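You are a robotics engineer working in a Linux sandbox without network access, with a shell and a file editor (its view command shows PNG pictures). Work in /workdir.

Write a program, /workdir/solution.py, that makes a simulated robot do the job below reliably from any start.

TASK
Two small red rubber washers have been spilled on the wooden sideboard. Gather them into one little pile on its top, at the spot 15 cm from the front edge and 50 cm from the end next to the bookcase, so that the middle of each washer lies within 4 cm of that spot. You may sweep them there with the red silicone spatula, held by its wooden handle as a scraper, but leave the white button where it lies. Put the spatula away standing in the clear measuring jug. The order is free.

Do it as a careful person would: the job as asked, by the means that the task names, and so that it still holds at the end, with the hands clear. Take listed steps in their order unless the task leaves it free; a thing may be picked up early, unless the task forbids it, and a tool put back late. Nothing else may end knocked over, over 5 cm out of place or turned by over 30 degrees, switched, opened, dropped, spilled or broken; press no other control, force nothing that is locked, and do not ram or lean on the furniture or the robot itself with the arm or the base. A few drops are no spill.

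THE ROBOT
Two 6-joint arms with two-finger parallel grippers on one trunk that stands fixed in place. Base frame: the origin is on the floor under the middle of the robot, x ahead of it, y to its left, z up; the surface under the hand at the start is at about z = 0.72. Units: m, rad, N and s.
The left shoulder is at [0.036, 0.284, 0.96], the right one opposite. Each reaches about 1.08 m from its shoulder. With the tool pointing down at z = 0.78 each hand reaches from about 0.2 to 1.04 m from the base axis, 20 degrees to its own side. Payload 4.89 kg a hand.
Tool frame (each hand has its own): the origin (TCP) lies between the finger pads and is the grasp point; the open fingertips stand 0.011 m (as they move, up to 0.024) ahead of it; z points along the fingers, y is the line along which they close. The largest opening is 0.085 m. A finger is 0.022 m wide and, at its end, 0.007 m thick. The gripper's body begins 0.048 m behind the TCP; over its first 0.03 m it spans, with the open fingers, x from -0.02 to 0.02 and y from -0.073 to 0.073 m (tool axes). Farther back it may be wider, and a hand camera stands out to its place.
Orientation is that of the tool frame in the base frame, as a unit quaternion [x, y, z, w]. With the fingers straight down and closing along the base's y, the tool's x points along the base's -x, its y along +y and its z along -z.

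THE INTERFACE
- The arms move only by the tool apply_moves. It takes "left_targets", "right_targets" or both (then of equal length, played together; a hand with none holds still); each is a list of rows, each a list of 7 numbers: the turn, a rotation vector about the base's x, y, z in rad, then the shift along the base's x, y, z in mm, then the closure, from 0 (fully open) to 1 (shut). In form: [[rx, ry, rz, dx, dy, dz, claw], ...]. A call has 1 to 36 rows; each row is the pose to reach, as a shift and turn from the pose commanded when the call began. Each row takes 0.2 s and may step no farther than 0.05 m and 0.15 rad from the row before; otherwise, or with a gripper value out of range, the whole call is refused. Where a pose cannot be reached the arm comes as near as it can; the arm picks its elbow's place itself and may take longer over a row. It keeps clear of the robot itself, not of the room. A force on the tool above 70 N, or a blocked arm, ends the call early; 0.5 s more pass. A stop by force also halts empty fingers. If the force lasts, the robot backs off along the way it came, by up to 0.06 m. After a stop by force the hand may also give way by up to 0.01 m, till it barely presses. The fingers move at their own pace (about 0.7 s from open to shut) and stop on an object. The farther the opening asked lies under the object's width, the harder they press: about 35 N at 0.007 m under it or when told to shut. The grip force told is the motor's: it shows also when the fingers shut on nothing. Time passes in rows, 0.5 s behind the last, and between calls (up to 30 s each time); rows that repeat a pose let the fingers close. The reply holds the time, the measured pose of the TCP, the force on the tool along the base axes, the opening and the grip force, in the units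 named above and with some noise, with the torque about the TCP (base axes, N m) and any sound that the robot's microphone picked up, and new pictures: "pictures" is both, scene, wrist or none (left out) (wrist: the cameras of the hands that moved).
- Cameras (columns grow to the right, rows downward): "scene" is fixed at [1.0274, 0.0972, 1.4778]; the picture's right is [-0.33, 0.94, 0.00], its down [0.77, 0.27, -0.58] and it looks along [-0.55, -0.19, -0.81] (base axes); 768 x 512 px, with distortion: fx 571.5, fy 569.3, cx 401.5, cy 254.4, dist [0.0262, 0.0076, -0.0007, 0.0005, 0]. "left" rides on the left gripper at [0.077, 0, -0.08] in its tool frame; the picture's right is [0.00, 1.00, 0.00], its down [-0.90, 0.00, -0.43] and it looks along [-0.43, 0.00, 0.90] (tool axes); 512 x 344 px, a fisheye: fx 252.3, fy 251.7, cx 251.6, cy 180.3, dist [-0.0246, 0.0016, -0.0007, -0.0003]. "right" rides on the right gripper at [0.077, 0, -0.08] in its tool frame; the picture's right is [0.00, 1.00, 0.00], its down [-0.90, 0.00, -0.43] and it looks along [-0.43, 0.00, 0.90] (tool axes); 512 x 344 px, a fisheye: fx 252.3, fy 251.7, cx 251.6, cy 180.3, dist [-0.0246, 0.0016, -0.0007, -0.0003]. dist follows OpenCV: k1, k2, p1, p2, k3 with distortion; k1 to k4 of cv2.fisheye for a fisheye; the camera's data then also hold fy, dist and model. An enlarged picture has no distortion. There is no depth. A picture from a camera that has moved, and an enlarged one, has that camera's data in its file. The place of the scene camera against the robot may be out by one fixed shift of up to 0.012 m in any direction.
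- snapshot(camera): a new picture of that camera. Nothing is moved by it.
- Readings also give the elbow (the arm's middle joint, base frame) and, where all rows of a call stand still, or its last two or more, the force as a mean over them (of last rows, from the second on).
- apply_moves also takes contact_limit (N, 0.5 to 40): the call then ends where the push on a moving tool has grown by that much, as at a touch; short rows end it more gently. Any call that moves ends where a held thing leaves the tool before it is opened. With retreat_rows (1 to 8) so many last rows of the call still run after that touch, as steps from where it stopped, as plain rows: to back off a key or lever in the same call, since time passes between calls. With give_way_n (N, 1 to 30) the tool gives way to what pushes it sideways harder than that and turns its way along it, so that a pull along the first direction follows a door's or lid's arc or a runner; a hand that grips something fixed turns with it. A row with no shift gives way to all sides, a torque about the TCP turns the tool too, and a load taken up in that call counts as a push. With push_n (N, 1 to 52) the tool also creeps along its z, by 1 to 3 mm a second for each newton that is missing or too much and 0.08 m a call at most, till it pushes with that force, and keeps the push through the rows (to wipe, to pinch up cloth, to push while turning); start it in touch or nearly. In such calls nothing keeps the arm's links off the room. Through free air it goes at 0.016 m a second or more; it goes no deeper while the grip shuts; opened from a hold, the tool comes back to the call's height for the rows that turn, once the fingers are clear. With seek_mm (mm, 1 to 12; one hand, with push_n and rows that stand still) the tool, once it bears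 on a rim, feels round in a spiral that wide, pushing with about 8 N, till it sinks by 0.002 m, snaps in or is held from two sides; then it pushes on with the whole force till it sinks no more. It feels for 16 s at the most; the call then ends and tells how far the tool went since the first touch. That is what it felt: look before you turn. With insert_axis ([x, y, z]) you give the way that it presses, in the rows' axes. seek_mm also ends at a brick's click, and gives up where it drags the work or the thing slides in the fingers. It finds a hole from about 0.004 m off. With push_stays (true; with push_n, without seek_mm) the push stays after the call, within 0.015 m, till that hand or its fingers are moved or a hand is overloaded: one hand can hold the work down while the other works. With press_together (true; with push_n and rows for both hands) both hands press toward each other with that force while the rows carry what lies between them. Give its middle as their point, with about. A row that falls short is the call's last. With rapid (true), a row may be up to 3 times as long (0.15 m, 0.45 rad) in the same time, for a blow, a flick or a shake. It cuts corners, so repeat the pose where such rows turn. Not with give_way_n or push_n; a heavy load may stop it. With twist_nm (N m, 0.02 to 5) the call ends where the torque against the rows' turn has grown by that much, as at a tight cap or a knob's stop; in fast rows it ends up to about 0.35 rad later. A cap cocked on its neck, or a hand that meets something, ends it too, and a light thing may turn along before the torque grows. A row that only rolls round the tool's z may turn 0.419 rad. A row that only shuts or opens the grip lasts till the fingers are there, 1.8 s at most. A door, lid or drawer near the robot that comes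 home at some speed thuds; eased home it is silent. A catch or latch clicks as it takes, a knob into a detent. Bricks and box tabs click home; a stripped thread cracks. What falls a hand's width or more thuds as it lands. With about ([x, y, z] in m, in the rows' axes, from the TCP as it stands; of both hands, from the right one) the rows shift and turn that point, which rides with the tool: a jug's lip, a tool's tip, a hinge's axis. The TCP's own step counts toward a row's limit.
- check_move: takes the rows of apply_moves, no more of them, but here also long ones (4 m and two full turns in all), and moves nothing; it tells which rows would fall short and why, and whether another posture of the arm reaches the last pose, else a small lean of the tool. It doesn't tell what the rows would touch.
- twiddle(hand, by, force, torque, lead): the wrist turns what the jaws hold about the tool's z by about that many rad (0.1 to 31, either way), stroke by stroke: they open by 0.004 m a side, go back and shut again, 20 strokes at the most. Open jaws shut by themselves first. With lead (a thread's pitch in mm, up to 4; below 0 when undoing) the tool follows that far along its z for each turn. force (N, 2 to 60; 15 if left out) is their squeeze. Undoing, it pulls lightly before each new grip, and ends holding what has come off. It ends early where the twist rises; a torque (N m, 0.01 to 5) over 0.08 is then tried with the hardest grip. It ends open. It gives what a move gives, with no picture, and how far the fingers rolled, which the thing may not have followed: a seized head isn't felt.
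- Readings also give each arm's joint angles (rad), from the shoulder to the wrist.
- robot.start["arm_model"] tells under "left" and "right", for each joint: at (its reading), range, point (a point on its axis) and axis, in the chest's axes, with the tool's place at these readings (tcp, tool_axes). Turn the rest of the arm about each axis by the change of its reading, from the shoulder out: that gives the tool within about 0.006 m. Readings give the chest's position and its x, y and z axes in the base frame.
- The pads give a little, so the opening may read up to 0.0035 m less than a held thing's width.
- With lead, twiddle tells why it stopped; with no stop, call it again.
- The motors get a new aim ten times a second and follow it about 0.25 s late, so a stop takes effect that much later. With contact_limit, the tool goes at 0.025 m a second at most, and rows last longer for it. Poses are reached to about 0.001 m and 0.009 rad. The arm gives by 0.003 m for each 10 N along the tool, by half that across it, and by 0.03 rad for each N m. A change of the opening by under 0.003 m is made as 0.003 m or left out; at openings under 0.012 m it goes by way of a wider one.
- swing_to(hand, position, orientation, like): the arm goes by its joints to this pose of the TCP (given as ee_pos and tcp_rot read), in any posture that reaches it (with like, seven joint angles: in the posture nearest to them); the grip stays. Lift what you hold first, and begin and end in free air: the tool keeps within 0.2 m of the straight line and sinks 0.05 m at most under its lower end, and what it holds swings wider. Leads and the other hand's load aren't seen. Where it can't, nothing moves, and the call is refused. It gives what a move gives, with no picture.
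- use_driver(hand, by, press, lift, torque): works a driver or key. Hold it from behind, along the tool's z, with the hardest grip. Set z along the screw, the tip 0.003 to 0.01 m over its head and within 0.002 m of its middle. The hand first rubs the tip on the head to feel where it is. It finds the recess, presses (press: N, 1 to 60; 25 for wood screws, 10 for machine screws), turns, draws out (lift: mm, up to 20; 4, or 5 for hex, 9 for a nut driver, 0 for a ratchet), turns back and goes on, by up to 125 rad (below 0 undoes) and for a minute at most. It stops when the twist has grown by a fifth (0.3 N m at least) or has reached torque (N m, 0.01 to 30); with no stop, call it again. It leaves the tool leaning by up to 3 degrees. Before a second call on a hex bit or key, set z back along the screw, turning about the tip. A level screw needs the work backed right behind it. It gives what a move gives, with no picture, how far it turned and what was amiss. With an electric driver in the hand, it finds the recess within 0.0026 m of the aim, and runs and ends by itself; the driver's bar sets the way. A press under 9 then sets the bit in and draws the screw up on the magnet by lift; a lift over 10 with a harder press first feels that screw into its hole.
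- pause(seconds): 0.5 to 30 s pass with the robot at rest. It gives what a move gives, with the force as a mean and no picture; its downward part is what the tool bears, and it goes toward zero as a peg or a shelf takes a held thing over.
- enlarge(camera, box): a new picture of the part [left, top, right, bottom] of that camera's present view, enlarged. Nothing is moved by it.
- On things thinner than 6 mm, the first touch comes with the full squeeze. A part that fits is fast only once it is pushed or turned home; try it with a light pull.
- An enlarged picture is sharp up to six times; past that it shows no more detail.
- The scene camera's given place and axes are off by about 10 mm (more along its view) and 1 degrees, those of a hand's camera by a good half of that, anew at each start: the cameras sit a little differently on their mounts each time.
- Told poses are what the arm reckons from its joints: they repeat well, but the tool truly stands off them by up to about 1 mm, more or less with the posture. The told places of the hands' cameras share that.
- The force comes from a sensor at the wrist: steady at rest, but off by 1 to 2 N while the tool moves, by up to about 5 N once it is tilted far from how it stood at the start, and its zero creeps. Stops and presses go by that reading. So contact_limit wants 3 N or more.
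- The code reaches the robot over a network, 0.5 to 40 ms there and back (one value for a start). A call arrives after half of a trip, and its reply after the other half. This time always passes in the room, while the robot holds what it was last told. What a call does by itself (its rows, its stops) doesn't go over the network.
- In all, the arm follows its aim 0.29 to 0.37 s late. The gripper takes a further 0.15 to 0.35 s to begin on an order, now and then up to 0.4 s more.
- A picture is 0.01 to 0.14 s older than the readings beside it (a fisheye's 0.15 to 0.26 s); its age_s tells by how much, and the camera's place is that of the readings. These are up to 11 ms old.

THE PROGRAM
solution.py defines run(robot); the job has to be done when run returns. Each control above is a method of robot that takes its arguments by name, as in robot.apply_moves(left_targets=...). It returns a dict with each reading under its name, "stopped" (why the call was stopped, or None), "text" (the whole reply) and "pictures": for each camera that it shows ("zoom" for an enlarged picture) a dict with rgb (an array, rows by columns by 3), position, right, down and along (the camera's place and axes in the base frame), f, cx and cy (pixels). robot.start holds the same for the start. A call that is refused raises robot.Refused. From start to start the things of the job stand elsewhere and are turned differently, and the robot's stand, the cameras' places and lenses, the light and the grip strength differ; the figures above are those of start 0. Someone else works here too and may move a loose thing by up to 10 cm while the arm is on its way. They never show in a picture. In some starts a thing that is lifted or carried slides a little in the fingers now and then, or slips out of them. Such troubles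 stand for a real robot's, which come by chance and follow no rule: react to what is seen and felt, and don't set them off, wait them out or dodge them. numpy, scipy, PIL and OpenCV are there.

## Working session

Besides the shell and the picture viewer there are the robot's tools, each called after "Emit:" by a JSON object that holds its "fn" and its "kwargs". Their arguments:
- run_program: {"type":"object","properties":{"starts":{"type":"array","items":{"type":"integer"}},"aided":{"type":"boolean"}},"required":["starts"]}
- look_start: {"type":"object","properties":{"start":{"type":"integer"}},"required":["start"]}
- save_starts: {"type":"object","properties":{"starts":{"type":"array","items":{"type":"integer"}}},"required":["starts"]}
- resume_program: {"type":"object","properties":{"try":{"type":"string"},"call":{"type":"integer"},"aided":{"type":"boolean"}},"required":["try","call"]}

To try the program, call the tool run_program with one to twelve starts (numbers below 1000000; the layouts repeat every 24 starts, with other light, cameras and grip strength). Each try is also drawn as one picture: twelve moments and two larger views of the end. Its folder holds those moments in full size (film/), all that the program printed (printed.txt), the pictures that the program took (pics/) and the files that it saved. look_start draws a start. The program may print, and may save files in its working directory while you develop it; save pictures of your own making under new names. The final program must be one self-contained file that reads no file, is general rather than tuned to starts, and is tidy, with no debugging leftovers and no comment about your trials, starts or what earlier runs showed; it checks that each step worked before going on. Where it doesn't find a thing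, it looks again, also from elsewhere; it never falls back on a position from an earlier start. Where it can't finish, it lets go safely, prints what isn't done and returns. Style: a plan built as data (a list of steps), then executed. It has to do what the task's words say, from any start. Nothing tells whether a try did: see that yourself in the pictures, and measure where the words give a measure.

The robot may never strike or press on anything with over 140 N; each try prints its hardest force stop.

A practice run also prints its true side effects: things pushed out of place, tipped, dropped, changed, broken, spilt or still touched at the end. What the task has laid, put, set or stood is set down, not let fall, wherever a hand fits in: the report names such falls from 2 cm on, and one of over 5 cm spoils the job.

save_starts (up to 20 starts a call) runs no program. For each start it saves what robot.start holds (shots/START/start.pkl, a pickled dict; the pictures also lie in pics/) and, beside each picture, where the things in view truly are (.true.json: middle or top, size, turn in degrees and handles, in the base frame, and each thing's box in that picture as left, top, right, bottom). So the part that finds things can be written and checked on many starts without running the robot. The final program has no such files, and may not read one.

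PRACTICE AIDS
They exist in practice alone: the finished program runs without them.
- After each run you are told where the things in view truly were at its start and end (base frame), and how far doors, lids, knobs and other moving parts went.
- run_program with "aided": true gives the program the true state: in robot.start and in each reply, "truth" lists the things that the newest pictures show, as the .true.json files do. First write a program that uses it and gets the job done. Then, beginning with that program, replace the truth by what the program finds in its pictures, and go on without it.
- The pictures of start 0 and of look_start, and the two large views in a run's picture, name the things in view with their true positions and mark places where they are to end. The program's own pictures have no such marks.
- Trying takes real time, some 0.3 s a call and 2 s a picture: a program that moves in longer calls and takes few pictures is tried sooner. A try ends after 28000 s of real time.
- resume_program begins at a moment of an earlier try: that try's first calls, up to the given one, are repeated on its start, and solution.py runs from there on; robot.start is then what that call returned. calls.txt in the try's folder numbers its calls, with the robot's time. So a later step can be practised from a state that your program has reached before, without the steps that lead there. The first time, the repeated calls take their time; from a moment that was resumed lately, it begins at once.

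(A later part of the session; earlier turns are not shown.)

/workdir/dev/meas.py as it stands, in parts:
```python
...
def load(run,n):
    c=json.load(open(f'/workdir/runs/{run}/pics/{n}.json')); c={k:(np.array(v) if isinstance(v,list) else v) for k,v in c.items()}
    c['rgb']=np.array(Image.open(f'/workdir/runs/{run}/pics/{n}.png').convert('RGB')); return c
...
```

```bash
cd /workdir && cat src/p7_plan.py src/p4_looking.py
```

```text
# ---------------------------------------------------------------------------- putting the spatula away

JUG_LEAN = np.radians(20)


def ways_into_jug(job):
    """For each way to lean the spatula into the jug, best first: the tool's poses from above to the floor."""
    hand, foot = job.left, job.room.jug
    swing, face = grid(np.radians(np.arange(-180, 180, 15)), (-1, 1))
    away = heading(azimuth(foot - hand.arm.base) + swing)[:, None]
    part = np.linspace(0, 1, 5)[:, None]
    tips = foot + 0.02 * part * away + ((JUG_HEIGHT + 0.025) * (1 - part) + JUG_FLOOR * part) * UP
    axis = np.sin(JUG_LEAN) * away - np.cos(JUG_LEAN) * UP
    tools = pose_of(tips, face[:, None, None] * away, axis) @ np.linalg.inv(hand.hold)
    drawn_back = shifted(tools[:, -1], -0.1 * tools[:, -1, :3, 2])
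    good = ((hand.room_left(tools, ('jug', 'sideboard')).min(1) > 0.005)
            & (hand.room_left(drawn_back, ('jug', 'sideboard')) > 0))
    cost = hand.arm.toil(hand.pose, tools[:, 0]) + 0.15 * hand.exposure(tools[:, 0])
    return tools[good][np.argsort(cost[good])]


def stand_in_jug(job):
    """Lean the spatula into the jug till it touches the floor, let go, and draw the hand back."""
    hand, room = job.left, job.room
    ways, pile_stood = ways_into_jug(job), gathered(job)
    hand.travel(ways[:, 0])
    seen = job.look(hand)
    if 'jug' not in seen:
        job.expect('jug', job.look_at(hand, room.jug + JUG_WATER * UP, through=('jug',)), 'the jug')
        return
    ways = ways_into_jug(job)
    ways = ways[np.argsort(effort(ways[:, 0], hand.pose))]
    if len(ways) == 0 or effort(ways[0, 0], hand.pose) > 0.025 or gathered(job) < pile_stood:
        return
    above, floor = ways[0, 0], ways[0, -1]
    touched = hand.move([above, shifted(floor, 0.012 * UP), shifted(floor, -0.02 * UP)], (0.005, 0.005, 0.0015), limit=3)
    job.look(hand)
    stands = touched and hand.tip[2] < TOP_Z + 0.025 and gap(hand.tip, room.jug) < JUG_FOOT_RADIUS
    if not stands or gathered(job) < pile_stood:
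        hand.move(above, 0.01)
        raise Setback('a washer has been moved' if stands else 'the blade did not come to the floor of the jug')
    hand.hold, room.stowed = None, True
    hand.open_to(HANDLE_OPENING)
    hand.move(shifted(hand.pose, -0.1 * hand.pose[:3, 2]), 0.012)
    job.expect('spatula', job.look_at(hand, room.jug + JUG_WATER * UP, through=('jug',)), 'the spatula')


def clear_hands(job):
    """Raise the hands out of the way, after a last look at the pile."""
    try:
        if not job.left.is_parked():
            job.look_at(job.left, job.room.spot)
    finally:
        for hand in job.hands:
            hand.park()


def recover(job):
    """After a setback, open empty fingers and lift off whatever they were near."""
    for hand in job.hands:
        if hand.hold is None and hand.opening == 0:
            hand.open_to(HANDLE_OPENING)
        lifted = shifted(hand.pose, 0.03 * UP)
        if (job.room.surveyed and not hand.is_parked() and hand.arm.reaches(lifted)
                and hand.room_left(hand.pose[None])[0] < 0.012):
            hand.move(lifted, 0.012)


# ---------------------------------------------------------------------------- the plan

Step = namedtuple('Step', 'goal action ready done rounds')

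PLAN = [
    Step('measure the sideboard', survey, rounds=3,
         ready=lambda job: True,
         done=lambda job: job.room.surveyed),
    Step('find the washers, the spatula and the jug', search, rounds=20,
         ready=lambda job: job.room.surveyed,
         done=lambda job: not job.room.missing),
    Step('take the spatula by its handle', take_spatula, rounds=18,
         ready=lambda job: not job.room.missing & {'spatula', 'jug'},
         done=lambda job: job.left.holds_as_scraper() or job.room.stowed),
    Step('sweep the washers together at the spot', sweep, rounds=40,
         ready=lambda job: job.left.holds_as_scraper(),
         done=lambda job: not strays(job)),
    Step('stand the spatula in the jug', stand_in_jug, rounds=8,
         ready=lambda job: job.left.hold is not None,
         done=lambda job: job.room.stowed),
    Step('let go of the spatula', put_down, rounds=3,
         ready=lambda job: True,
         done=lambda job: not holder(job)),
    Step('clear the hands', clear_hands, rounds=3,
         ready=lambda job: job.room.surveyed and not holder(job),
         done=lambda job: all(hand.is_parked() for hand in job.hands)),
]


def next_step(job):
    """The first step that can be taken and isn't done, or None."""
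    return next((step for step in PLAN if job.rounds[step.action] < step.rounds
                 and step.ready(job) and not step.done(job)), None)


def run(robot):
    job = Job(robot)
    while step := next_step(job):
        job.rounds[step.action] += 1
        try:
            step.action(job)
        except Setback as setback:
            print(f'Trying to {step.goal}: {setback}.')
            with contextlib.suppress(Setback):
                recover(job)
    results = {'the washers lie at the spot': job.room.surveyed and gathered(job),
               'the spatula stands in the jug': job.room.stowed and 'spatula' not in job.room.missing,
               'the hands are clear': all(hand.is_parked() for hand in job.hands)}
    for result, holds in results.items():
        print('Done:' if holds else 'Not done:', result)
# ---------------------------------------------------------------------------- looking

class Job:
    """The robot, its latest readings, and what it has seen."""

    def __init__(self, robot):
        self.robot, self.readings, self.room = robot, dict(robot.start), Room()
        self.left, self.right = self.hands = [Hand(name, self) for name in HANDS]
        self.errors = {camera: np.zeros(6) for camera in CAMERAS}
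        self.first_views = [self.view(*shot) for shot in robot.start['pictures'].items()]
        self.rounds, self.stalls = Counter(), Counter()

    def call(self, control, **arguments):
        try:
            reply = getattr(self.robot, control)(**arguments)
        except self.robot.Refused as refusal:
            raise Setback(f'a call was refused: {refusal}') from refusal
        self.readings.update(reply)
        return reply

    def view(self, camera, picture=None):
        picture = picture or self.call('snapshot', camera=camera)['pictures'][camera]
        body = np.vstack([hand.arm.balls(hand.pose, hand.reading('grip_width')) for hand in self.hands])
        return View(camera, picture, self.errors, body)

    def look(self, hand):
        """Take pictures with this hand's camera and the scene camera; gives the names of what is seen."""
        views = [self.view(hand.name), self.view('scene')]
        if hand.holds_as_scraper():
            hold = find_hold(views[0], hand.pose, held_length(hand.hold))
            hand.hold = hand.hold if hold is None else hold
        return self.note(views)

    def look_at(self, hand, points, through=()):
        """Bring the hand's camera to another place, where it has these points in clear view, and look."""
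        points = np.reshape(points, (-1, 3))
        bearings = np.radians(np.arange(0, 360, 30))
        turns = np.concatenate([turned(hand.pose, bearings), pose_of(UP, heading(bearings), -UP)])
        right, down, distance = grid((-0.4, 0, 0.4), (-0.55, -0.2, 0.1), (0.25, 0.32, 0.4, 0.5))
        sights = carry(hand.camera, distance[:, None] * unit(np.column_stack([right, down, 1 + 0 * down])))
        nudges = np.column_stack(grid((-0.06, 0, 0.06), (-0.06, 0, 0.06), (0, 0.04, 0.08)))
        poses = shifted(turns[:, None], points.mean(0) - carry(turns, sights)).reshape(-1, 4, 4)
        poses = np.concatenate([shifted(hand.pose, nudges), poses])
        poses = poses[(hand.room_left(poses) > 0.012) & (effort(poses, hand.pose) > 0.03)]
        poses = poses[self._in_view(hand, poses, points, through)]
        sight = (poses @ hand.camera)[:, :3, 3] - points.mean(0)
        coarseness = np.sum(sight ** 2, -1) / sight[:, 2]
        hand.travel(poses[np.argsort(hand.arm.toil(hand.pose, poses) + coarseness + 0.1 * hand.exposure(poses))])
        return self.look(hand)

    def _in_view(self, hand, poses, points, through):
        """For each pose, whether the camera sees all the points from above, with nothing between."""
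        cameras = poses @ hand.camera
        x, y, z = np.moveaxis(carry(np.linalg.inv(cameras), points), -1, 0)
        sights = points - cameras[:, None, :3, 3]
        good = (np.abs(x) < z) & (np.abs(y) < 0.66 * z) & (unit(sights)[..., 2] < -0.6)
        body = hand.balls(poses)[:, None]
        offsets = body[..., :3] - cameras[:, None, None, :3, 3]
        part = np.clip(np.sum(offsets * sights[:, :, None], -1) / np.sum(sights ** 2, -1)[..., None], 0, 1)
        passing = np.linalg.norm(offsets - part[..., None] * sights[:, :, None], axis=-1)
        own = np.linalg.norm(offsets, axis=-1) < body[..., 3] + 0.02
        good &= np.all(own | (passing > 1.2 * body[..., 3] + 0.018 * part), -1)
        rays = points[:, None] - np.linspace(0.06, 0.9, 15)[:, None] * sights[:, :, None]
        for name, distance in self.room.distances(rays).items():
            if name in {'jug', 'metronome', 'bookcase', 'trunk'} - set(through):
                good &= distance.min(-1) > 0.008
        return good.all(-1)

    def note(self, views):
        """Bring the places of the things up to date; gives the names of what these views show."""
        room = self.room
        seen = self._note_washers(views) | self._note_jug(views)
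        if all(hand.hold is None for hand in self.hands):
            seen |= self._note_spatula(views)
        room.metronome = self._place_of(views, metronome_solid(room.board), room.metronome)[0]
        whites = [(view, place) for view in views for place in find_discs(view, room.board, WHITE)]
        for (_, place), *others in cluster(whites, 0.012):
            if others and (room.button is None or gap(place, room.button) < MOVED_AT_MOST):
                room.button = place
                break
        room.missing -= seen
        return seen

    def _note_washers(self, views):
        room = self.room
        reds = [(view, place) for view in views for place in find_discs(view, room.board, RED)]
        sightings = [group[0] for group in cluster(reds, 0.014)][:6]

        def misfit(name, sighting):
            if sighting is None:
                return MOVED_AT_MOST
            distance = gap(sighting[1], room.washers[name]) if name in room.washers else 0
            return min(distance, 0.9 * MOVED_AT_MOST) if name in room.missing else distance

        pair = min(itertools.permutations(sightings + [None, None], 2),
                   key=lambda pair: misfit(0, pair[0]) + misfit(1, pair[1]))
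        seen = {name: sighting for name, sighting in enumerate(pair) if sighting is not None}
        for name, (view, place) in seen.items():
            if name in room.missing or view.grain(place) < 0.0022 or gap(place, room.washers[name]) > 0.008:
                room.washers[name] = place
        return set(seen)

    def _place_of(self, views, solid, last, anywhere=False):
        """Where a solid thing stands now, and whether the views show it."""
        place, match = (None, 0) if last is None else fit_solid(views, solid, last)
        if match < 0.55:
            other, other_match = find_solid(views, self.room.board, solid, None if anywhere else last)
            if other_match > match + 0.08:
                place, match = other, other_match
        return (place, True) if match > 0.42 else (last, False)

    def _note_jug(self, views):
        room, last = self.room, self.room.jug
        room.jug, seen = self._place_of(views, jug_solid(), last, 'jug' in room.missing)
        if seen and (room.jug_handle is None or gap(room.jug, last) > 0.015):
            room.jug_handle = find_jug_handle(views, room.jug)
        return {'jug'} if seen else set()

    def _note_spatula(self, views):
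        room = self.room
        if room.jug is not None:
            reds = np.array([red_in_jug(view, room.board, room.jug) for view in views])
            if np.sum(reds > 0.25) > 1 and not np.any(reds < 0.25):
                room.stowed = True
                return {'spatula'}
        pose = find_spatula(views, room.board, room.spatula)
        if pose is None:
            return set()
        room.spatula, room.stowed = pose, False
        return {'spatula'}

    def expect(self, name, seen, what):
        """Have a thing searched for unless it was seen."""
        if name not in seen:
            self.room.missing.add(name)
            raise Setback(f'{what} is not where it was')


# Places for the left hand over the top, as u, v and the angle by which its camera looks toward the end.
OUTLOOKS = ((0.85, 0.08, 0.0), (0.70, 0.10, 1.2), (0.48, 0.00, 0.0), (0.42, 0.08, -1.2), (0.28, 0.00, 0.4))


def go_to_outlook(job, number):
    """Bring the left hand to an outlook; each time round, they lie a little elsewhere."""
    board, hand = job.room.board, job.left
    lap, index = divmod(number, len(OUTLOOKS))
    u, v, angle = np.add(OUTLOOKS[index], np.sin(2.0 * lap) * np.array([0.06, 0.04, 0.5]))
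    pose = pose_of(board.at(u, v, 0.33), -heading(azimuth(board.backward) - angle), -UP)
    inward, up = grid(np.arange(0, 0.3, 0.02), (0, 0.04, 0.08, 0.12))
    shifts = inward[:, None] * unit(level(hand.arm.base - pose[:3, 3])) + up[:, None] * UP
    poses = shifted(pose, shifts[np.argsort(inward + up)])
    hand.travel(poses[hand.room_left(poses) > 0.025])


def survey(job):
    """Raise both hands, look over the top from several sides, and measure it."""
    room = job.room
    for hand in (job.right, job.left):
        if not hand.is_parked():
            hand.move([shifted(hand.pose, max(TOP_Z + 0.38 - hand.pose[2, 3], 0) * UP), hand.arm.parked()])
    views = [job.view(camera) for camera in CAMERAS]
    room.board = rough_sideboard(job.first_views + views)
    room.board = find_end(job.first_views + views, room.board)
    for index in range(len(OUTLOOKS)):
        go_to_outlook(job, (job.rounds[survey] - 1) * len(OUTLOOKS) + index)
        views.append(job.view('left'))
    calibrate(views, room.board, job.errors)
    room.board = fit_edges(views, find_end(views, room.board))
    job.note(views)
    room.surveyed = True


def search(job):
    """Look for what is missing from another side, with the hands free."""
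    if holder(job):
        put_down(job)
    go_to_outlook(job, job.rounds[search] + 1)
    job.look(job.left)
```

```bash
cd /workdir && cat src/p2_vision.py
```

```text
# ---------------------------------------------------------------------------- pictures

# Weights on the logarithms of red, green and blue; none but LIGHT depends on the brightness.
RED = np.array([1.0, -2.0, 1.0])
GREY = np.array([-1.0, 0.0, 1.0])
GREEN = np.array([-1.0, 1.0, 0.0])
LIGHT = np.full(3, 1 / 3)
WHITE = 0.5 * GREY + 0.5 * LIGHT


def mean_seen(values, axis=None, least=1):
    """The mean of the values that were seen, with at least so many counted."""
    return np.nansum(values, axis) / np.maximum(np.isfinite(values).sum(axis), least)


def smooth(image, kernel):
    """The image averaged under a kernel; NaN where less than half of that was seen."""
    kernel = (kernel / kernel.sum()).astype(np.float32)
    seen = cv2.filter2D(np.isfinite(image).astype(np.float32), -1, kernel)
    total = cv2.filter2D(np.nan_to_num(image).astype(np.float32), -1, kernel)
    return np.where(seen > 0.5, total / np.maximum(seen, 0.5), np.nan)


def ring(inner, outer, cell):
    """A kernel that covers the cells between two radii."""
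    span = np.arange(-int(outer / cell), int(outer / cell) + 1) * cell
    radius = np.hypot(span[:, None], span)
    return ((radius >= inner) & (radius <= outer)).astype(np.float32)


def peaks(image, floor, apart, most):
    """Indices of the highest local maxima above the floor."""
    image = np.nan_to_num(image, nan=-np.inf)
    found = np.argwhere((image == ndimage.maximum_filter(image, apart)) & (image > floor))
    return [tuple(index) for index in sorted(found, key=lambda i: -image[tuple(i)])[:most]]


def climb(score, start, steps, halvings):
    """Pattern search for the parameters with the highest score; gives them and that score."""
    moves = np.array(sorted(itertools.product((-1, 0, 1), repeat=len(steps)), key=np.count_nonzero))
    best = np.asarray(start, float)
    for halving in range(halvings + 1):
        for _ in range(8):
            trials = best + moves * np.multiply(steps, 0.5 ** halving)
            scores = score(trials)
            best = trials[np.argmax(scores)]
            if np.argmax(scores) == 0:
                break
    return best, scores.max()


class View:
    """One picture in logarithmic colour, with the robot's own body blanked out."""

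    def __init__(self, camera, picture, errors, body):
        self.camera, self.picture, self.errors = camera, picture, errors
        self.fisheye = picture.get('model') == 'fisheye'
        rgb = cv2.GaussianBlur(picture['rgb'].astype(np.float32), (0, 0), 0.6)
        self.colour = np.log(rgb + 5)
        self.colour[self._blanked(body)] = np.nan

    def _blanked(self, body):
        mask = np.zeros(self.colour.shape[:2], np.uint8)
        sight = body[:, :3] - self.position
        distance = np.linalg.norm(sight, axis=1)
        ahead = (sight @ self.picture['along'] > 0.01) & (distance > body[:, 3] + 0.02)
        circle = heading(np.linspace(0, 2 * np.pi, 14, endpoint=False))
        for ball, direction in zip(body[ahead], unit(sight[ahead])):
            rim = carry(pose_of(ball[:3], self.picture['right'], direction), 1.2 * ball[3] * circle)
            pixels = self.project(rim)
            pixels = pixels[np.isfinite(pixels[:, 0])].astype(np.int32)
            if len(pixels) > 2:
                cv2.fillConvexPoly(mask, cv2.convexHull(pixels), 1)
        if self.fisheye:
            rows, columns = np.indices(mask.shape)
            off_centre = np.hypot(columns - self.picture['cx'], rows - self.picture['cy'])
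            mask[off_centre > 0.99 * self.picture['f']] = 1
        return mask > 0

    def frame(self, error=None):
        """The camera's place and axes, corrected by its mounting error (a turn and a shift)."""
        error = self.errors[self.camera] if error is None else error
        axes = np.column_stack([self.picture[name] for name in ('right', 'down', 'along')])
        return (self.picture['position'] + axes @ error[3:],
                axes @ Rotation.from_rotvec(error[:3]).as_matrix())

    @property
    def position(self):
        return self.frame()[0]

    def project(self, points, error=None):
        position, axes = self.frame(error)
        x, y, z = np.moveaxis((points - position) @ axes, -1, 0)
        k = self.picture['dist']
        if self.fisheye:
            radius = np.hypot(x, y) + 1e-12
            angle = np.arctan2(radius, z)
            scale = np.where(angle < 1.5, angle * np.polyval([*k[::-1], 1], angle ** 2) / radius, np.nan)
            a, b = x * scale, y * scale
        else:
            z = np.where(z > 0.4 * np.hypot(x, y), z, np.nan)
            x, y = x / z, y / z
            square = x * x + y * y
            scale = np.polyval([k[4], k[1], k[0], 1], square)
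            a = x * scale + 2 * k[2] * x * y + k[3] * (square + 2 * x * x)
            b = y * scale + 2 * k[3] * x * y + k[2] * (square + 2 * y * y)
        return np.stack([self.picture['cx'] + self.picture['f'] * a,
                         self.picture['cy'] + self.picture['fy'] * b], -1)

    def colour_at(self, pixels):
        """The colour at these pixels; NaN where it is blanked or outside the picture."""
        flat = np.nan_to_num(pixels, nan=-9).astype(np.float32).reshape(-1, pixels.shape[-2], 2)
        colour = cv2.remap(self.colour, flat, None, cv2.INTER_LINEAR, borderValue=(np.nan,) * 3)
        return colour.reshape(pixels.shape[:-1] + (3,))

    def sample(self, points):
        return self.colour_at(self.project(points))

    def grain(self, point):
        """About how much of the top one pixel covers at this point."""
        sight = self.position - point
        return np.linalg.norm(sight) ** 1.5 / np.sqrt(max(sight[2], 0.02)) / self.picture['f']

    def contrast(self, outline, weights, width):
        """Inside minus outside at each point of closed outline(s), within so many pixels of it."""
        pixels = self.project(outline)
        tangent = np.roll(pixels, -1, -2) - np.roll(pixels, 1, -2)
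        normal = tangent[..., ::-1] * [1, -1] / (np.linalg.norm(tangent, axis=-1, keepdims=True) + 1e-9)
        middle = mean_seen(pixels, -2)[..., None, :]
        normal *= np.sign(np.nansum(normal * (pixels - middle), (-1, -2), keepdims=True))
        steps = [self.colour_at(pixels - offset * normal) - self.colour_at(pixels + offset * normal)
                 for offset in width * np.array([1 / 3, 2 / 3, 1])]
        return np.sum(np.mean(steps, 0) * weights, -1)


def top_cells(board, cell, height=0.0, border=0.0):
    """A grid of points over the part of the top that the arms can reach."""
    return board.at(np.arange(-border, 1.25, cell)[:, None],
                    np.arange(-border, board.depth + border, cell), height)


def wood_colour(view, board):
    """The colour of the bare top in this view."""
    colour = view.sample(top_cells(board, 0.01)).reshape(-1, 3)
    brown = colour[colour @ GREEN < -0.2]
    return np.median(brown, 0) if len(brown) else np.full(3, np.nan)


# ---------------------------------------------------------------------------- finding the sideboard

def rough_sideboard(views):
    """The top's bearing and back edge, from where brown wood meets the pale wall."""
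    angles, distances = np.radians(np.arange(-80, 81.0)), np.arange(0.5, 1.4, 0.008)
    across, votes = np.arange(-1.3, 1.3, 0.02), np.zeros((len(angles), len(distances)))
    for row, backward in zip(votes, heading(angles)):
        cells = Sideboard([0, 0, TOP_Z], backward, 0).at(across, distances[:, None])
        for view in views:
            green = view.sample(cells) @ GREEN
            meets = (green[:-4] < -0.22) & (green[4:] > -0.1)
            row[2:-2] += meets.sum(1)
    votes = ndimage.uniform_filter(votes, 3)
    best = np.unravel_index(np.argmax(votes), votes.shape)
    if votes[best] < 15:
        raise Setback('the sideboard was not found')
    backward, depth = heading(angles[best[0]]), 0.45
    return Sideboard(TOP_Z * UP + (distances[best[1]] - depth) * backward, backward, depth)


def edge_strength(views, lines, normal, width):
    """For each line of points, how clearly the colour steps across it in all the views."""
    total = 0
    for view in views:
        step = view.sample(lines + width * normal) - view.sample(lines - width * normal)
        near = np.array([view.grain(point) < 0.004 for point in lines[len(lines) // 2]])
        step = np.clip(step, -0.25, 0.25) * near[:, None]
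        total = total + np.sqrt(np.linalg.norm(np.nansum(step, -2), axis=-1) / step.shape[-2])
    return total


def find_end(views, board):
    """The board with its corner moved to the end on the robot's right, by the bookcase.

    That is the one edge that runs across the whole depth of the top in every view.
    """
    offsets = np.arange(-0.7, 0.5, 0.001)
    lines = board.at(offsets[:, None], np.linspace(0.03, board.depth - 0.03, 50))
    strength = 0
    for view in views:
        step = view.sample(lines + 0.004 * board.along) - view.sample(lines - 0.004 * board.along)
        size = ndimage.maximum_filter1d(np.nan_to_num(np.linalg.norm(step, axis=-1)), 9, 0)
        throughout = np.percentile(size, 25, 1)
        throughout = np.clip(throughout - ndimage.median_filter(throughout, 81), 0, 0.2)
        strength = strength + ndimage.gaussian_filter1d(throughout, 12 if view.fisheye else 25)
    if strength.max() < 0.08:
        raise Setback('the end of the sideboard was not found')
    return Sideboard(board.at(offsets[np.argmax(strength)], 0), board.backward, board.depth)


def fit_edges(views, board):
    """The board turned to its back edge, and moved to its front edge and its end."""
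    u = np.linspace(0.05, 1.0, 120)

    def back(trials):
        lines = board.at(u, board.depth + trials[:, :1] + trials[:, 1:] * (u - 0.5))
        return sum(edge_strength(views, lines, board.backward, width) for width in (0.002, 0.006))

    starts = np.column_stack(grid(np.arange(-0.04, 0.04, 0.004), np.arange(-0.06, 0.06, 0.01)))
    (offset, slope), _ = climb(back, starts[np.argmax(back(starts))], (0.002, 0.005), 3)
    backward = unit(board.backward - slope * board.along)
    rear = Sideboard(board.at(0, board.depth + offset - 0.5 * slope), backward, 0)
    depths = np.arange(0.36, 0.54, 0.0005)
    depth = depths[np.argmax(edge_strength(views, rear.at(u, -depths[:, None]), backward, 0.002))]
    ends = np.arange(-0.03, 0.03, 0.0005)
    lines = rear.at(ends[:, None], -np.linspace(0.02, depth - 0.02, 60))
    end = ends[np.argmax(edge_strength(views, lines, rear.along, 0.002))]
    return Sideboard(rear.at(end, -depth), backward, depth)


# ---------------------------------------------------------------------------- finding the things

def find_discs(view, board, weights, border=0.0):
    """Washer-sized round things that stand out from the top in this colour, clearest first."""
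    cell = 0.002
    cells = top_cells(board, cell, WASHER_HEIGHT / 2, border + 0.02)
    image = view.sample(cells) @ weights
    response = smooth(image, ring(0.005, 0.011, cell)) - smooth(image, ring(0.014, 0.019, cell))
    circle = heading(np.linspace(0, 2 * np.pi, 24, endpoint=False))
    found = []
    for index in peaks(response, 0.15, 9, 12):
        def score(shifts, centre=cells[index]):
            middles = centre + np.pad(shifts, ((0, 0), (0, 1)))
            rims = middles[:, None] + WASHER_RADIUS * circle
            return mean_seen(np.clip(view.contrast(rims, weights, 2.0), 0, 0.8), -1, 20)

        place = cells[index] + np.append(climb(score, (0, 0), (0.001, 0.001), 3)[0], 0)
        inner, outer = (view.sample(place + radius * circle) @ weights for radius in (0.0085, 0.017))
        if (np.isfinite(inner).all() and np.isfinite(outer).mean() > 0.7
                and board.inset(place) > -border and view.grain(place) < 0.005):
            clearness = np.percentile(inner, 15) - np.nanpercentile(outer, 75)
            if clearness > 0.15:
                found.append((clearness, place))
    return [place for _, place in sorted(found, key=lambda item: -item[0])]


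def find_blade(view, board, border=0.0):
    """The middle of the blade where it lies on the top, or None."""
    cell = 0.002
    cells = top_cells(board, cell, SPATULA_THICKNESS / 2, border + 0.03)
    red = (view.sample(cells) - wood_colour(view, board)) @ RED
    solid = cv2.morphologyEx((red > 0.35).astype(np.uint8), cv2.MORPH_OPEN,
                             ring(0, 0.016, cell).astype(np.uint8))
    labels, count = ndimage.label(solid)
    blobs = [labels == label for label in range(1, count + 1)]
    blobs = [blob for blob in blobs
             if 0.002 < blob.sum() * cell ** 2 < 0.009 and np.median(red[blob]) > 0.55]
    return cells[max(blobs, key=lambda blob: red[blob].mean())].mean(0) if blobs else None


def spatula_outline():
    """The outline in the spatula's frame, and for each of its points whether it is the blade's."""
    corners = np.array([(0, 0), (0.014, 0.0013), (0.0245, 0.0045), (0.027, 0.009), (0.027, 0.077),
                        (0.013, 0.102), (0.0075, 0.105), (0.009, 0.258), (0.005, 0.265), (0, 0.266)])
    run = np.append(0, np.cumsum(np.linalg.norm(np.diff(corners, axis=0), axis=1)))
    stations = np.arange(0.002, run[-1], 0.004)
    y, s = (np.interp(stations, run, column) for column in corners.T)
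    y, s = np.append(y, -y[::-1]), np.append(s, s[::-1])
    return np.column_stack([0 * y, y, -s]), s < BLADE_LENGTH


def spatula_match(views, poses, width, handle=True):
    """How well the spatula's outline at these poses fits the pictures, from 0 to 1."""
    outline, blade = spatula_outline()
    weights = np.where(blade[:, None], RED / 0.7, (LIGHT - 0.3 * RED) / 0.4)
    used = blade | handle
    fits = np.stack([np.clip(view.contrast(carry(poses, outline), weights, width), -0.2, 1)[..., used]
                     for view in views])
    return mean_seen(fits, (0, -1), 0.7 * used.sum())


def lying(middle, angle):
    """Pose(s) of the spatula flat on the top with its blade's middle here, pointing this way."""
    tip = level(middle + BLADE_MIDDLE * heading(angle)) + (TOP_Z + SPATULA_THICKNESS / 2) * UP
    return pose_of(tip, UP, heading(angle))


def find_spatula(views, board, last=None):
    """The spatula's pose where it lies on the top, or None; its last pose is tried too."""
    middles = [find_blade(view, board) for view in views]
    if last is not None:
        middles.append(last[:3, 3] - BLADE_MIDDLE * last[:3, 2])
    found = []
    for middle in middles:
        if middle is None or any(gap(middle, seen) < 0.01 for _, _, seen in found):
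            continue
        angles = np.radians(np.arange(0, 360, 2.0))
        best = np.append(middle[:2], angles[np.argmax(spatula_match(views, lying(middle, angles), 6))])
        for width, step in ((5, 0.004), (2, 0.001)):
            best, match = climb(lambda trials: spatula_match(views, lying(trials, trials[:, 2]), width),
                                best, (step, step, 8 * step), 2)
        found.append((match, lying(best, best[2]), middle))
    match, pose, _ = max(found, key=lambda item: item[0], default=(0, None, None))
    return pose if match > 0.35 else None


def hold_of(angle, length, aside=0.0):
    """Pose(s) of the spatula in the tool frame, pinched so far from its tip and swung by this angle."""
    angle, length, aside = np.broadcast_arrays(angle, length, aside)
    axis = np.stack([np.sin(angle), aside / length, np.cos(angle)], -1)
    face = np.stack([np.cos(angle), 0 * angle, -np.sin(angle)], -1)
    return pose_of(PAD_MIDDLE + length[..., None] * axis, face, axis)


def held_length(hold):
    return np.linalg.norm(hold[:3, 3] - PAD_MIDDLE)


def find_hold(view, tool, length):
    """The held spatula's pose in the tool frame, from the blade's outline, or None.

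    The picture tells little about the length, which is kept unless another one fits clearly better.
    """
    def score(trials, width):
        match = spatula_match([view], tool @ hold_of(*trials.T), width, handle=False)
        return match - 8 * np.abs(trials[:, 1] - length)

    starts = np.column_stack(grid(np.radians(np.arange(-15, 55, 1.5)), length, np.arange(-2, 3) * 0.005))
    best = starts[np.argmax(score(starts, 6))]
    best, match = climb(lambda trials: score(trials, 2), best, (0.01, 0.008, 0.002), 4)
    return hold_of(*best) if match > 0.25 else None


def silhouette(view, corners):
    """Points all round the outline that a convex body with these corners shows to the camera."""
    facing = pose_of(view.position, view.picture['right'], corners.mean(0) - view.position)
    seen = carry(np.linalg.inv(facing), corners)
    hull = cv2.convexHull((seen[:, :2] / seen[:, 2:]).astype(np.float32), returnPoints=False).ravel()
    loop = corners[np.append(hull, hull[0])]
    run = np.append(0, np.cumsum(np.linalg.norm(np.diff(loop, axis=0), axis=1)))
    stations = np.linspace(0, run[-1], 90, endpoint=False)
    return np.column_stack([np.interp(stations, run, column) for column in loop.T])


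Solid = namedtuple('Solid', 'corners weights core')
Solid.__doc__ = """A convex thing: its corners round its foot's middle, the colour in which it stands
out (scaled to about 1), and (height, radius) of some discs that lie inside it."""


def jug_corners(height):
    """Points round the jug's foot, and round its wall at this height."""
    circle = heading(np.linspace(0, 2 * np.pi, 36, endpoint=False))
    radius = np.interp(height, (0, JUG_HEIGHT), (JUG_FOOT_RADIUS, JUG_RIM_RADIUS))
    return np.vstack([JUG_FOOT_RADIUS * circle, radius * circle + height * UP])


def jug_solid():
    """The part with the water in it, which shows better than the clear wall above it."""
    return Solid(jug_corners(JUG_WATER), GREY / 0.25, ((0.02, 0.04), (0.05, 0.04), (0.10, 0.04)))


def metronome_solid(board):
    square = np.array([(1, 1, 0), (1, -1, 0), (-1, -1, 0), (-1, 1, 0)]) @ board.axes
    corners = np.vstack([METRONOME_HALF_FOOT * square, METRONOME_HALF_TOP * square + METRONOME_HEIGHT * UP])
    return Solid(corners, -LIGHT / 0.5, ((0.01, 0.045), (0.07, 0.035), (0.14, 0.02)))


def fit_solid(views, solid, foot, stages=((7, 0.008), (3, 0.002))):
    """The foot's place near this one where the outline fits best, and how well, from 0 to 1."""
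    match = 0
    for width, step in stages:
        outlines = [silhouette(view, foot + solid.corners) for view in views]

        def score(shifts):
            shifts = np.pad(shifts, ((0, 0), (0, 1)))[:, None]
            fits = [np.clip(view.contrast(outline + shifts, solid.weights, width), -0.3, 1)
                    for view, outline in zip(views, outlines)]
            return mean_seen(np.stack(fits), (0, -1), 70)

        shift, match = climb(score, (0, 0), (step, step), 2)
        foot = foot + np.append(shift, 0)
    return foot, match


def find_solid(views, board, solid, near=None):
    """The best place for the thing on the top, or near this place, and how well it fits there."""
    cell, layers = 0.006, []
    for view in views:
        wood = wood_colour(view, board)
        for height, radius in solid.core:
            colour = (view.sample(top_cells(board, cell, height)) - wood) @ solid.weights
            layers.append(smooth(np.clip(colour, -1, 2), ring(0, radius, cell)))
    cells = top_cells(board, cell)
    filled = mean_seen(np.sqrt(np.maximum(layers, 0)), 0, len(solid.core))
    filled[board.inset(cells) < 0.035] = 0
    if near is not None:
        filled[gap(cells, near) > MOVED_AT_MOST] = 0
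    fits = [fit_solid(views, solid, cells[index]) for index in peaks(filled, 0.3, 11, 6)]
    return max(fits, key=lambda fit: fit[1], default=(None, 0))


def jug_handle_line(foot, angle):
    """Points down the middle of the jug's handle when it points this way."""
    radius = np.array([0.072, 0.085, 0.097, 0.100, 0.100, 0.100, 0.100])
    height = np.array([0.125, 0.125, 0.118, 0.100, 0.080, 0.062, 0.045])
    return foot + radius[:, None] * heading(angle)[..., None, :] + height[:, None] * UP


def find_jug_handle(views, foot):
    """The way that the jug's handle points, or None where the pictures don't tell."""
    angles = np.radians(np.arange(0, 360, 3.0))
    lines, body, standing_out = jug_handle_line(foot, angles), jug_corners(JUG_HEIGHT) + foot, []
    for view in views:
        rim = view.project(silhouette(view, body))
        rim = cv2.convexHull(np.nan_to_num(rim).astype(np.float32))
        pixels = view.project(lines)
        free = [[cv2.pointPolygonTest(rim, tuple(p), True) < -2 for p in line] for line in pixels.tolist()]
        grey = np.where(free, view.colour_at(pixels) @ GREY, np.nan)
        beside = np.fmax(np.roll(grey, 4, 0), np.roll(grey, -4, 0))
        standing_out.append(np.clip(grey - beside, -0.05, 0.15))
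    score = ndimage.uniform_filter1d(mean_seen(np.stack(standing_out), (0, -1), 10), 3, mode='wrap')
    best = np.argmax(score)
    others = score[np.cos(angles - angles[best]) < 0.9]
    return angles[best] if score[best] > max(0.025, 1.6 * others.max()) else None


def red_in_jug(view, board, foot):
    """How red the reddest part of the jug's inside looks, or NaN where the view doesn't show it."""
    radius, angle, height = grid((0, 0.012, 0.024), np.radians(np.arange(0, 360, 30)), (0.02, 0.05, 0.08))
    inside = view.sample(foot + radius[:, None] * heading(angle) + height[:, None] * UP)
    red = (inside - wood_colour(view, board)) @ RED
    return np.nanpercentile(red, 85) if np.isfinite(red).mean() > 0.7 else np.nan


def cluster(sightings, radius):
    """Groups of (view, place) sightings that lie together, the largest group first."""
    groups = []
    for view, place in sorted(sightings, key=lambda item: item[0].grain(item[1])):
        for group in groups:
            if gap(group[0][1], place) < radius and all(view is not other for other, _ in group):
                group.append((view, place))
                break
        else:
            groups.append([(view, place)])
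    return sorted(groups, key=len, reverse=True)


def calibrate(views, board, errors):
    """Work out the cameras' mounting errors from the washers, the button and the blade."""
    def marks(view):
        blade = find_blade(view, board, 0.02)
        return {'washer': find_discs(view, board, RED, 0.02), 'button': find_discs(view, board, WHITE),
                'blade': [] if blade is None else [blade]}

    seen = {view: marks(view) for view in views}
    near = [view for view in views if view.camera != 'scene']
    tracks = []
    for kind in ('washer', 'button', 'blade'):
        groups = cluster([(view, place) for view in near for place in seen[view][kind]], 0.03)
        tracks += [(kind, group) for group in groups if len(group) > 2]
    if not tracks:
        raise Setback('too little was seen to calibrate the cameras')
    for view in set(views) - set(near):
        pairs = [(group, place, place - group[0][1]) for kind, group in tracks for place in seen[view][kind]
                 if gap(place, group[0][1]) < 0.08]
        agreeing = [[pair for pair in pairs if gap(pair[2], shift) < 0.022] for _, _, shift in pairs]
        for group, place, _ in max(agreeing, key=len, default=[]):
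            group.append((view, place))
    sightings = [(index, view, view.project(place), 1.5 if kind == 'blade' else 0.4)
                 for index, (kind, group) in enumerate(tracks) for view, place in group]
    heights = [group[0][1][2] for _, group in tracks]
    spread = np.concatenate([np.repeat((0.015, 0.012) if camera == 'scene' else (0.008, 0.005), 3)
                             for camera in errors])

    def residuals(values):
        trial = dict(zip(errors, values[:len(spread)].reshape(-1, 6)))
        places = np.column_stack([values[len(spread):].reshape(-1, 2), heights])
        misses = [(view.project(places[index], trial[view.camera]) - pixel) / noise
                  for index, view, pixel, noise in sightings]
        return np.concatenate(misses + [values[:len(spread)] / spread])

    values = np.concatenate(list(errors.values()) + [group[0][1][:2] for _, group in tracks])
    for loss in ('soft_l1', 'cauchy'):
        values = least_squares(residuals, values, loss=loss, f_scale=2.0, x_scale=0.01).x
    errors.update(zip(list(errors), values[:len(spread)].reshape(-1, 6)))
```

```bash
cd /workdir; cat dev/lib.py dev/rec.py dev/show.py dev/slips.py; ls runs | tr '\n' ' '
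```

```text
import pickle,json,time,glob,sys
DEBUG=0
for _f in sorted(glob.glob('/workdir/src/p*.py')): exec(compile(open(_f).read(),_f,'exec'))
def tp(d,h):
    T=np.eye(4); T[:3,:3]=Rotation.from_quat(d[h+'_tcp_rot']).as_matrix(); T[:3,3]=d[h+'_ee_pos']; return T
def truth(s):
    T={}
    for c in ['scene','left','right']:
        for t in json.load(open(f'/workdir/shots/{s%24}/pics/000_{c}.true.json'))['things']: T[(t['name'],tuple(t.get('centre',t.get('top'))))]=t
    return list(T.values())
def true_board(s):
    m=[t for t in truth(s) if t['name']=='metronome'][0]; a=np.radians(m['yaw']); U=-heading(a); V=np.array([U[1],-U[0],0])
    return Sideboard(np.array(m['centre'][:2]+[0.72])-0.18*U-0.219*V,V,0.445)
def load_log(run):
    log=pickle.load(open(f'/workdir/runs/{run}/log.pkl','rb'))
    for _,_,r in log:
        for p in r['pictures'].values(): p['rgb']=cv2.imdecode(p['rgb'],cv2.IMREAD_COLOR)
    return log
def views_of(log,errors):
    out=[]; d={}
    for i,(n,k,r) in enumerate(log):
        d.update(r)
        if r['pictures']:
            body=np.vstack([Arm(h,log[0][2]).balls(tp(d,h),d[h+'_grip_width']) for h in HANDS])
            for c,p in r['pictures'].items():
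                v=View(c,p,errors,body); v.call=i; v.reply=dict(d); out.append(v)
    return out
def new_errors(): return {c:np.zeros(6) for c in('left','right','scene')}
def all_truth(log):
    T={}
    for _,_,r in log:
        for t in r.get('truth') or []: T[(t['name'],tuple(t.get('centre',t.get('top'))))]=t
    return list(T.values())
def sheet(ims,cols,path='/tmp/a.png',size=None):
    size=size or ims[0].shape[1::-1]; ims=[cv2.resize(i,size,interpolation=cv2.INTER_AREA) for i in ims]
    ims+= [ims[0]*0]*(-len(ims)%cols)
    cv2.imwrite(path,np.vstack([np.hstack(ims[i:i+cols]) for i in range(0,len(ims),cols)])[...,::-1])


import pickle as _pickle, copy as _copy, sys as _sys
class _Recorder:
    def __init__(self, robot):
        self._robot, self.start, self.Refused, self.log = robot, robot.start, robot.Refused, [('start', {}, self._pack(robot.start))]
    def _pack(self, r):
        r = dict(r); r.pop('text', None)
        r['pictures'] = {c: dict(p, rgb=cv2.imencode('.png', p['rgb'])[1]) for c, p in (r.get('pictures') or {}).items()}
        f, stack = _sys._getframe(2), []
        while f and f.f_code.co_name != 'run':
            stack.append(f.f_code.co_name)
            if f.f_code.co_name == 'call': job = f.f_locals['self']; r['state'] = _copy.deepcopy(dict({k: v for k, v in vars(job.room).items() if k != 'board'}, board=job.room.board and vars(job.room.board), errors=job.errors, holds=[h.hold for h in job.hands]))
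            f = f.f_back
        r['stack'] = [n for n in stack[::-1] if n not in ('call', '_play', '_find_way', 'view')]
        return r
    def __getattr__(self, name):
        def call(**k):
            r = getattr(self._robot, name)(**k); self.log.append((name, k, self._pack(r))); return r
        return call
_run = run
def run(robot):
    rec = _Recorder(robot)
    try:
        _run(rec)
    finally:
        _pickle.dump(rec.log, open('log.pkl', 'wb'))
"""show.py RUN [from to]: one line per call"""
exec(open('/workdir/dev/lib.py').read())
np.set_printoptions(legacy='1.25',suppress=True,linewidth=200)
run=sys.argv[1]; log=pickle.load(open(f'/workdir/runs/{run}/log.pkl','rb')); T=true_board(int(run.split('start')[1])); d={}
a,b=(list(map(int,sys.argv[2:4]))+[0,999][len(sys.argv)-2:])[:2]
for i,(n,k,r) in enumerate(log):
    d.update(r)
    if not a<=i<=b or i==0: continue
    st='>'.join(x[:9] for x in r['stack'] if x not in('<listcomp>','move'))
    if n=='snapshot':
        if k['camera']=='scene': continue
        sp=[t for t in r.get('truth') or [] if t['name']=='silicone spatula']; h=k['camera']; H=log[min(i+2,len(log)-1)][2]['state']['holds'][HANDS.index(h)]; s=''
        if sp and H is not None:
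            c=carry(np.linalg.inv(tp(d,h)),np.array([sp[0]['centre']]))[0]; s='mid true %s est %s'%((1000*c).round(),(1000*(H[:3,3]-.133*H[:3,2])).round())
        print(i,st,h[0],s)
    else:
        h='left' if 'left_targets' in k else 'right'; P=tp(d,h); H=r['state']['holds'][HANDS.index(h)]
        print(i,st,h[0],'t%.0f'%d['clock'],(1000*T.local(P[:3,3])).round().astype(int),'' if H is None else 'tip%s'%(1000*T.local((P@H)[:3,3])).round().astype(int),'w%.0f'%(1000*d[h+'_grip_width']),'F%.0f'%np.linalg.norm(d[h+'_force']),(r['stopped'] or '')[:SL] if (SL:=int(sys.argv[4]) if len(sys.argv)>4 else 14) else '')
"""slips.py RUNS: pose at each slip and where the spatula ended"""
exec(open('/workdir/dev/lib.py').read())
np.set_printoptions(legacy='1.25',suppress=True,linewidth=200)
for run in sys.argv[1:]:
    log=pickle.load(open(f'/workdir/runs/{run}/log.pkl','rb')); T=true_board(int(run.split('start')[1])); d={}; hold=0; ev=[]
    for i,(n,k,r) in enumerate(log):
        prev=dict(d); d.update(r)
        if n!='apply_moves': continue
        h='left' if 'left_targets' in k else 'right'; H=r['state']['holds'][HANDS.index(h)]
        if H is None: continue
        hold+=d['clock']-prev['clock']
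        if d[h+'_grip_width']<.01:
            S=tp(d,h)@H; nxt=next((t for _,_,q in log[i+1:] for t in q.get('truth') or [] if t['name']=='silicone spatula'),None)
            ev.append('  %d %s t%.0f held%.0f tip%s axis%s -> %s yaw %s'%(i,'>'.join(x[:9] for x in r['stack'] if x!='move'),d['clock'],hold,(1000*T.local(S[:3,3])).round().astype(int),(T.axes@S[:3,2]).round(2),nxt and (1000*T.local(nxt['centre'])).round().astype(int),nxt and round((nxt['yaw']-np.degrees(azimuth(T.along))+180)%360-180)))
    print(run,'hold %.0f'%hold); print('\n'.join(ev)) if ev else None
002_start1 004_start0 005_start0 006_start13 007_start15 008_start15 009_start15 010_start0 010_start1 010_start10 010_start12 010_start16 010_start21 010_start22 010_start23 010_start3 010_start8 011_start0 011_start10 011_start13 012_start0 012_start10 012_start13 013_start25 013_start26 013_start27 013_start28 013_start29 013_start30 013_start31 013_start32 013_start33 013_start35 013_start36 013_start38 014_start27 015_start27 016_start39 016_start41 016_start42 016_start43 016_start44 016_start45 016_start46 016_start47 016_start51 016_start52 017_start27 018_start27 019_start27 
```

```bash
cd /workdir && tail -5 runs/019_start27/printed.txt | cut -c1-200; cat dev/exp_push3.py; python - <<'E'
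import pickle
for r in pickle.load(open('runs/019_start27/rec.pkl','rb')):
    a,b=r['yaw']
    try: print(r['tilt'],r['clear'],round(r['gap']),'dyaw',round((b[0]-a[0]+180)%360-180),'tilt',b[1],end=' | ')
    except Exception as e: print('x',end=' | ')
E
```

```text
none [0.63247262 0.14688042 0.002     ]
none [0.63247262 0.14688042 0.002     ]
none [0.63247262 0.14688042 0.002     ]
none [0.63247262 0.14688042 0.002     ]
none [0.63247262 0.14688042 0.002     ]
import pickle
SETTINGS=[(11,.7,25,4),(11,.7,25,None),(11,.7,75,None),(11,.2,25,4),(-6,.3,25,4),(11,.7,8,4)]
def experiment(job):
    hand,room=job.left,job.room; b=room.board; rec=[]; keep=list(STYLES)
    name=min(room.washers,key=lambda n:gap(room.washers[n],room.spot))
    def see(guess):
        for cam in('left','scene'):
            r=job.call('snapshot',camera=cam)
            if cam=='left':
                H=find_hold(job.view('left',r['pictures']['left']),hand.pose,held_length(hand.hold)); hand.hold=hand.hold if H is None else H
            w=[np.array(t['centre']) for t in r['truth'] if t['name']=='tap washer' and gap(t['centre'],room.washers[1-name])>.01]
            if w: room.washers[name]=min(w,key=lambda x:gap(x,guess)); return True
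        room.washers[name]=guess; return False
    rng=np.random.default_rng(int(1e4*abs(room.spot[0]))); order=np.concatenate([rng.permutation(len(SETTINGS)) for _ in range(2)])
    try:
        for index in order:
            tilt,clear,speed,limit=SETTINGS[index]; left=4; down=False
            STYLES[:]=[Style(np.radians(tilt),f,.028,.1*(f<0)) for f in(1,-1)]
            ends=sorted([b.at(u,v,.002) for u in(.36,.66) for v in(.16,.2)],key=lambda t:-gap(t,room.washers[name]))
            ends=[t for t in ends if gap(t,room.washers[name])>.09 and strokes_along(job,name,room.washers[name],t)]
            if not ends: continue
            target=ends[0]
            while left and gap(room.washers[name],target)>.04:
                w=room.washers[name]
                if not down:
                    way=unit(level(target-w)); st=strokes_along(job,name,w,target)
                    if not st: break
                    st=best_stroke(job,name,w,target) or st[0]
                    hand.travel(shifted(st.blade@np.linalg.inv(hand.hold),BLADE_HOVER*UP)); see(w); set_blade_down(hand,st.blade); lift=clear/1000*UP; down=True
                off=level(w-hand.tip); side=off-(off@way)*way; back=min(off@way-.018,0)*way
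                a0=np.arctan2(hand.hold[0,2],hand.hold[2,2]); f0=hand.reading('force')
                try: hand.move(shifted(hand.pose,np.array([lift+back,lift+back+side,lift+side+(off@way+.035)*way])),speed/5000,limit=limit)
                except Setback:
                    if hand.hold is None: raise
                lift=0*UP; stop=job.readings['stopped'] or ''; f=hand.reading('force')-f0
                ok=see(hand.tip+.014*way); off=level(room.washers[name]-hand.tip); left-=1
                rec.append(dict(tilt=tilt,clear=clear,speed=(speed,limit or 0),face=1,ok=ok,gap=1000*off@way,side=1000*np.cross(way,off)[2],stop=stop,f=f,piv=np.degrees(np.arctan2(hand.hold[0,2],hand.hold[2,2])-a0)))
                if stop or not ok or not .008<off@way<.05 or abs(rec[-1]['side'])>25 or not left or gap(room.washers[name],target)<=.04:
                    hand.move(shifted(hand.pose,np.array([0.002,BLADE_HOVER])[:,None]*UP-0.008*way),0.012); down=False
                    if not ok: see(room.washers[name])
    finally:
        STYLES[:]=keep; pickle.dump(rec,open('rec.pkl','wb'))
PLAN.insert(3,Step('experiment',experiment,rounds=1,ready=lambda job:job.left.holds_as_scraper(),done=lambda job:False))
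11 v5 15 dyaw 1 tilt 0 | 11 v12 15 dyaw -1 tilt 0 | 11 v25up 15 dyaw 0 tilt 0 | 11 v12up 16 dyaw -1 tilt 0 | 11 ramp 17 dyaw 1 tilt 0 | 11 v12hi 19 dyaw -1 tilt 0 | 11 v25lat 18 dyaw -1 tilt 0 | 11 v5 20 dyaw 0 tilt 0 | 11 v12 20 dyaw 0 tilt 0 | 11 v25up 14 dyaw 1 tilt 0 | 11 v12up 18 dyaw 0 tilt 0 | 11 ramp 27 dyaw -1 tilt 0 | 11 v12hi 28 dyaw 1 tilt 0 | 11 v25lat 24 dyaw -1 tilt 0 | 11 v5 20 dyaw -1 tilt 0 | 11 v12 30 dyaw 1 tilt 0 | 11 v25up 14 dyaw -4 tilt 0 | 11 v12up 14 dyaw 1 tilt 0 | 11 ramp 32 dyaw 3 tilt 0 | 11 v12hi 28 dyaw -1 tilt 0 | 11 v25lat 14 dyaw 0 tilt 0 | 11 v5 24 dyaw 2 tilt 0 | 11 v12 19 dyaw -4 tilt 0 | 11 v25up 26 dyaw 0 tilt 0 | 11 v12up 15 dyaw 1 tilt 0 | 11 ramp 27 dyaw 9 tilt 0 | 5 v12hi 15 dyaw 1 tilt 0 | 5 v25lat 17 dyaw -1 tilt 0 | 2 v12 15 dyaw -7 tilt 0 | 2 v25up 15 dyaw -1 tilt 0 | 2 v12 16 dyaw -1 tilt 0 | 2 v25up 16 dyaw -3 tilt 0 | 2 v12 16 dyaw 1 tilt 0 | 2 v25up 15 dyaw 0 tilt 0 | 2 v12 18 dyaw 0 tilt 0 | 2 v25up 15 dyaw 9 tilt 0 | 2 v12 18 dyaw 2 tilt 0 | 2 v25up 14 dyaw -7 tilt 0 | 2 v12 22 dyaw 0 tilt 0 | 2 v25up 16 dyaw 5 tilt 0 | 22 v12 15 dyaw -1 tilt 0 | 22 v25up 15 dyaw -1 tilt 0 | 22 v12 21 dyaw 2 tilt 0 | 22 v25up 23 dyaw 1 tilt 0 | 
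```

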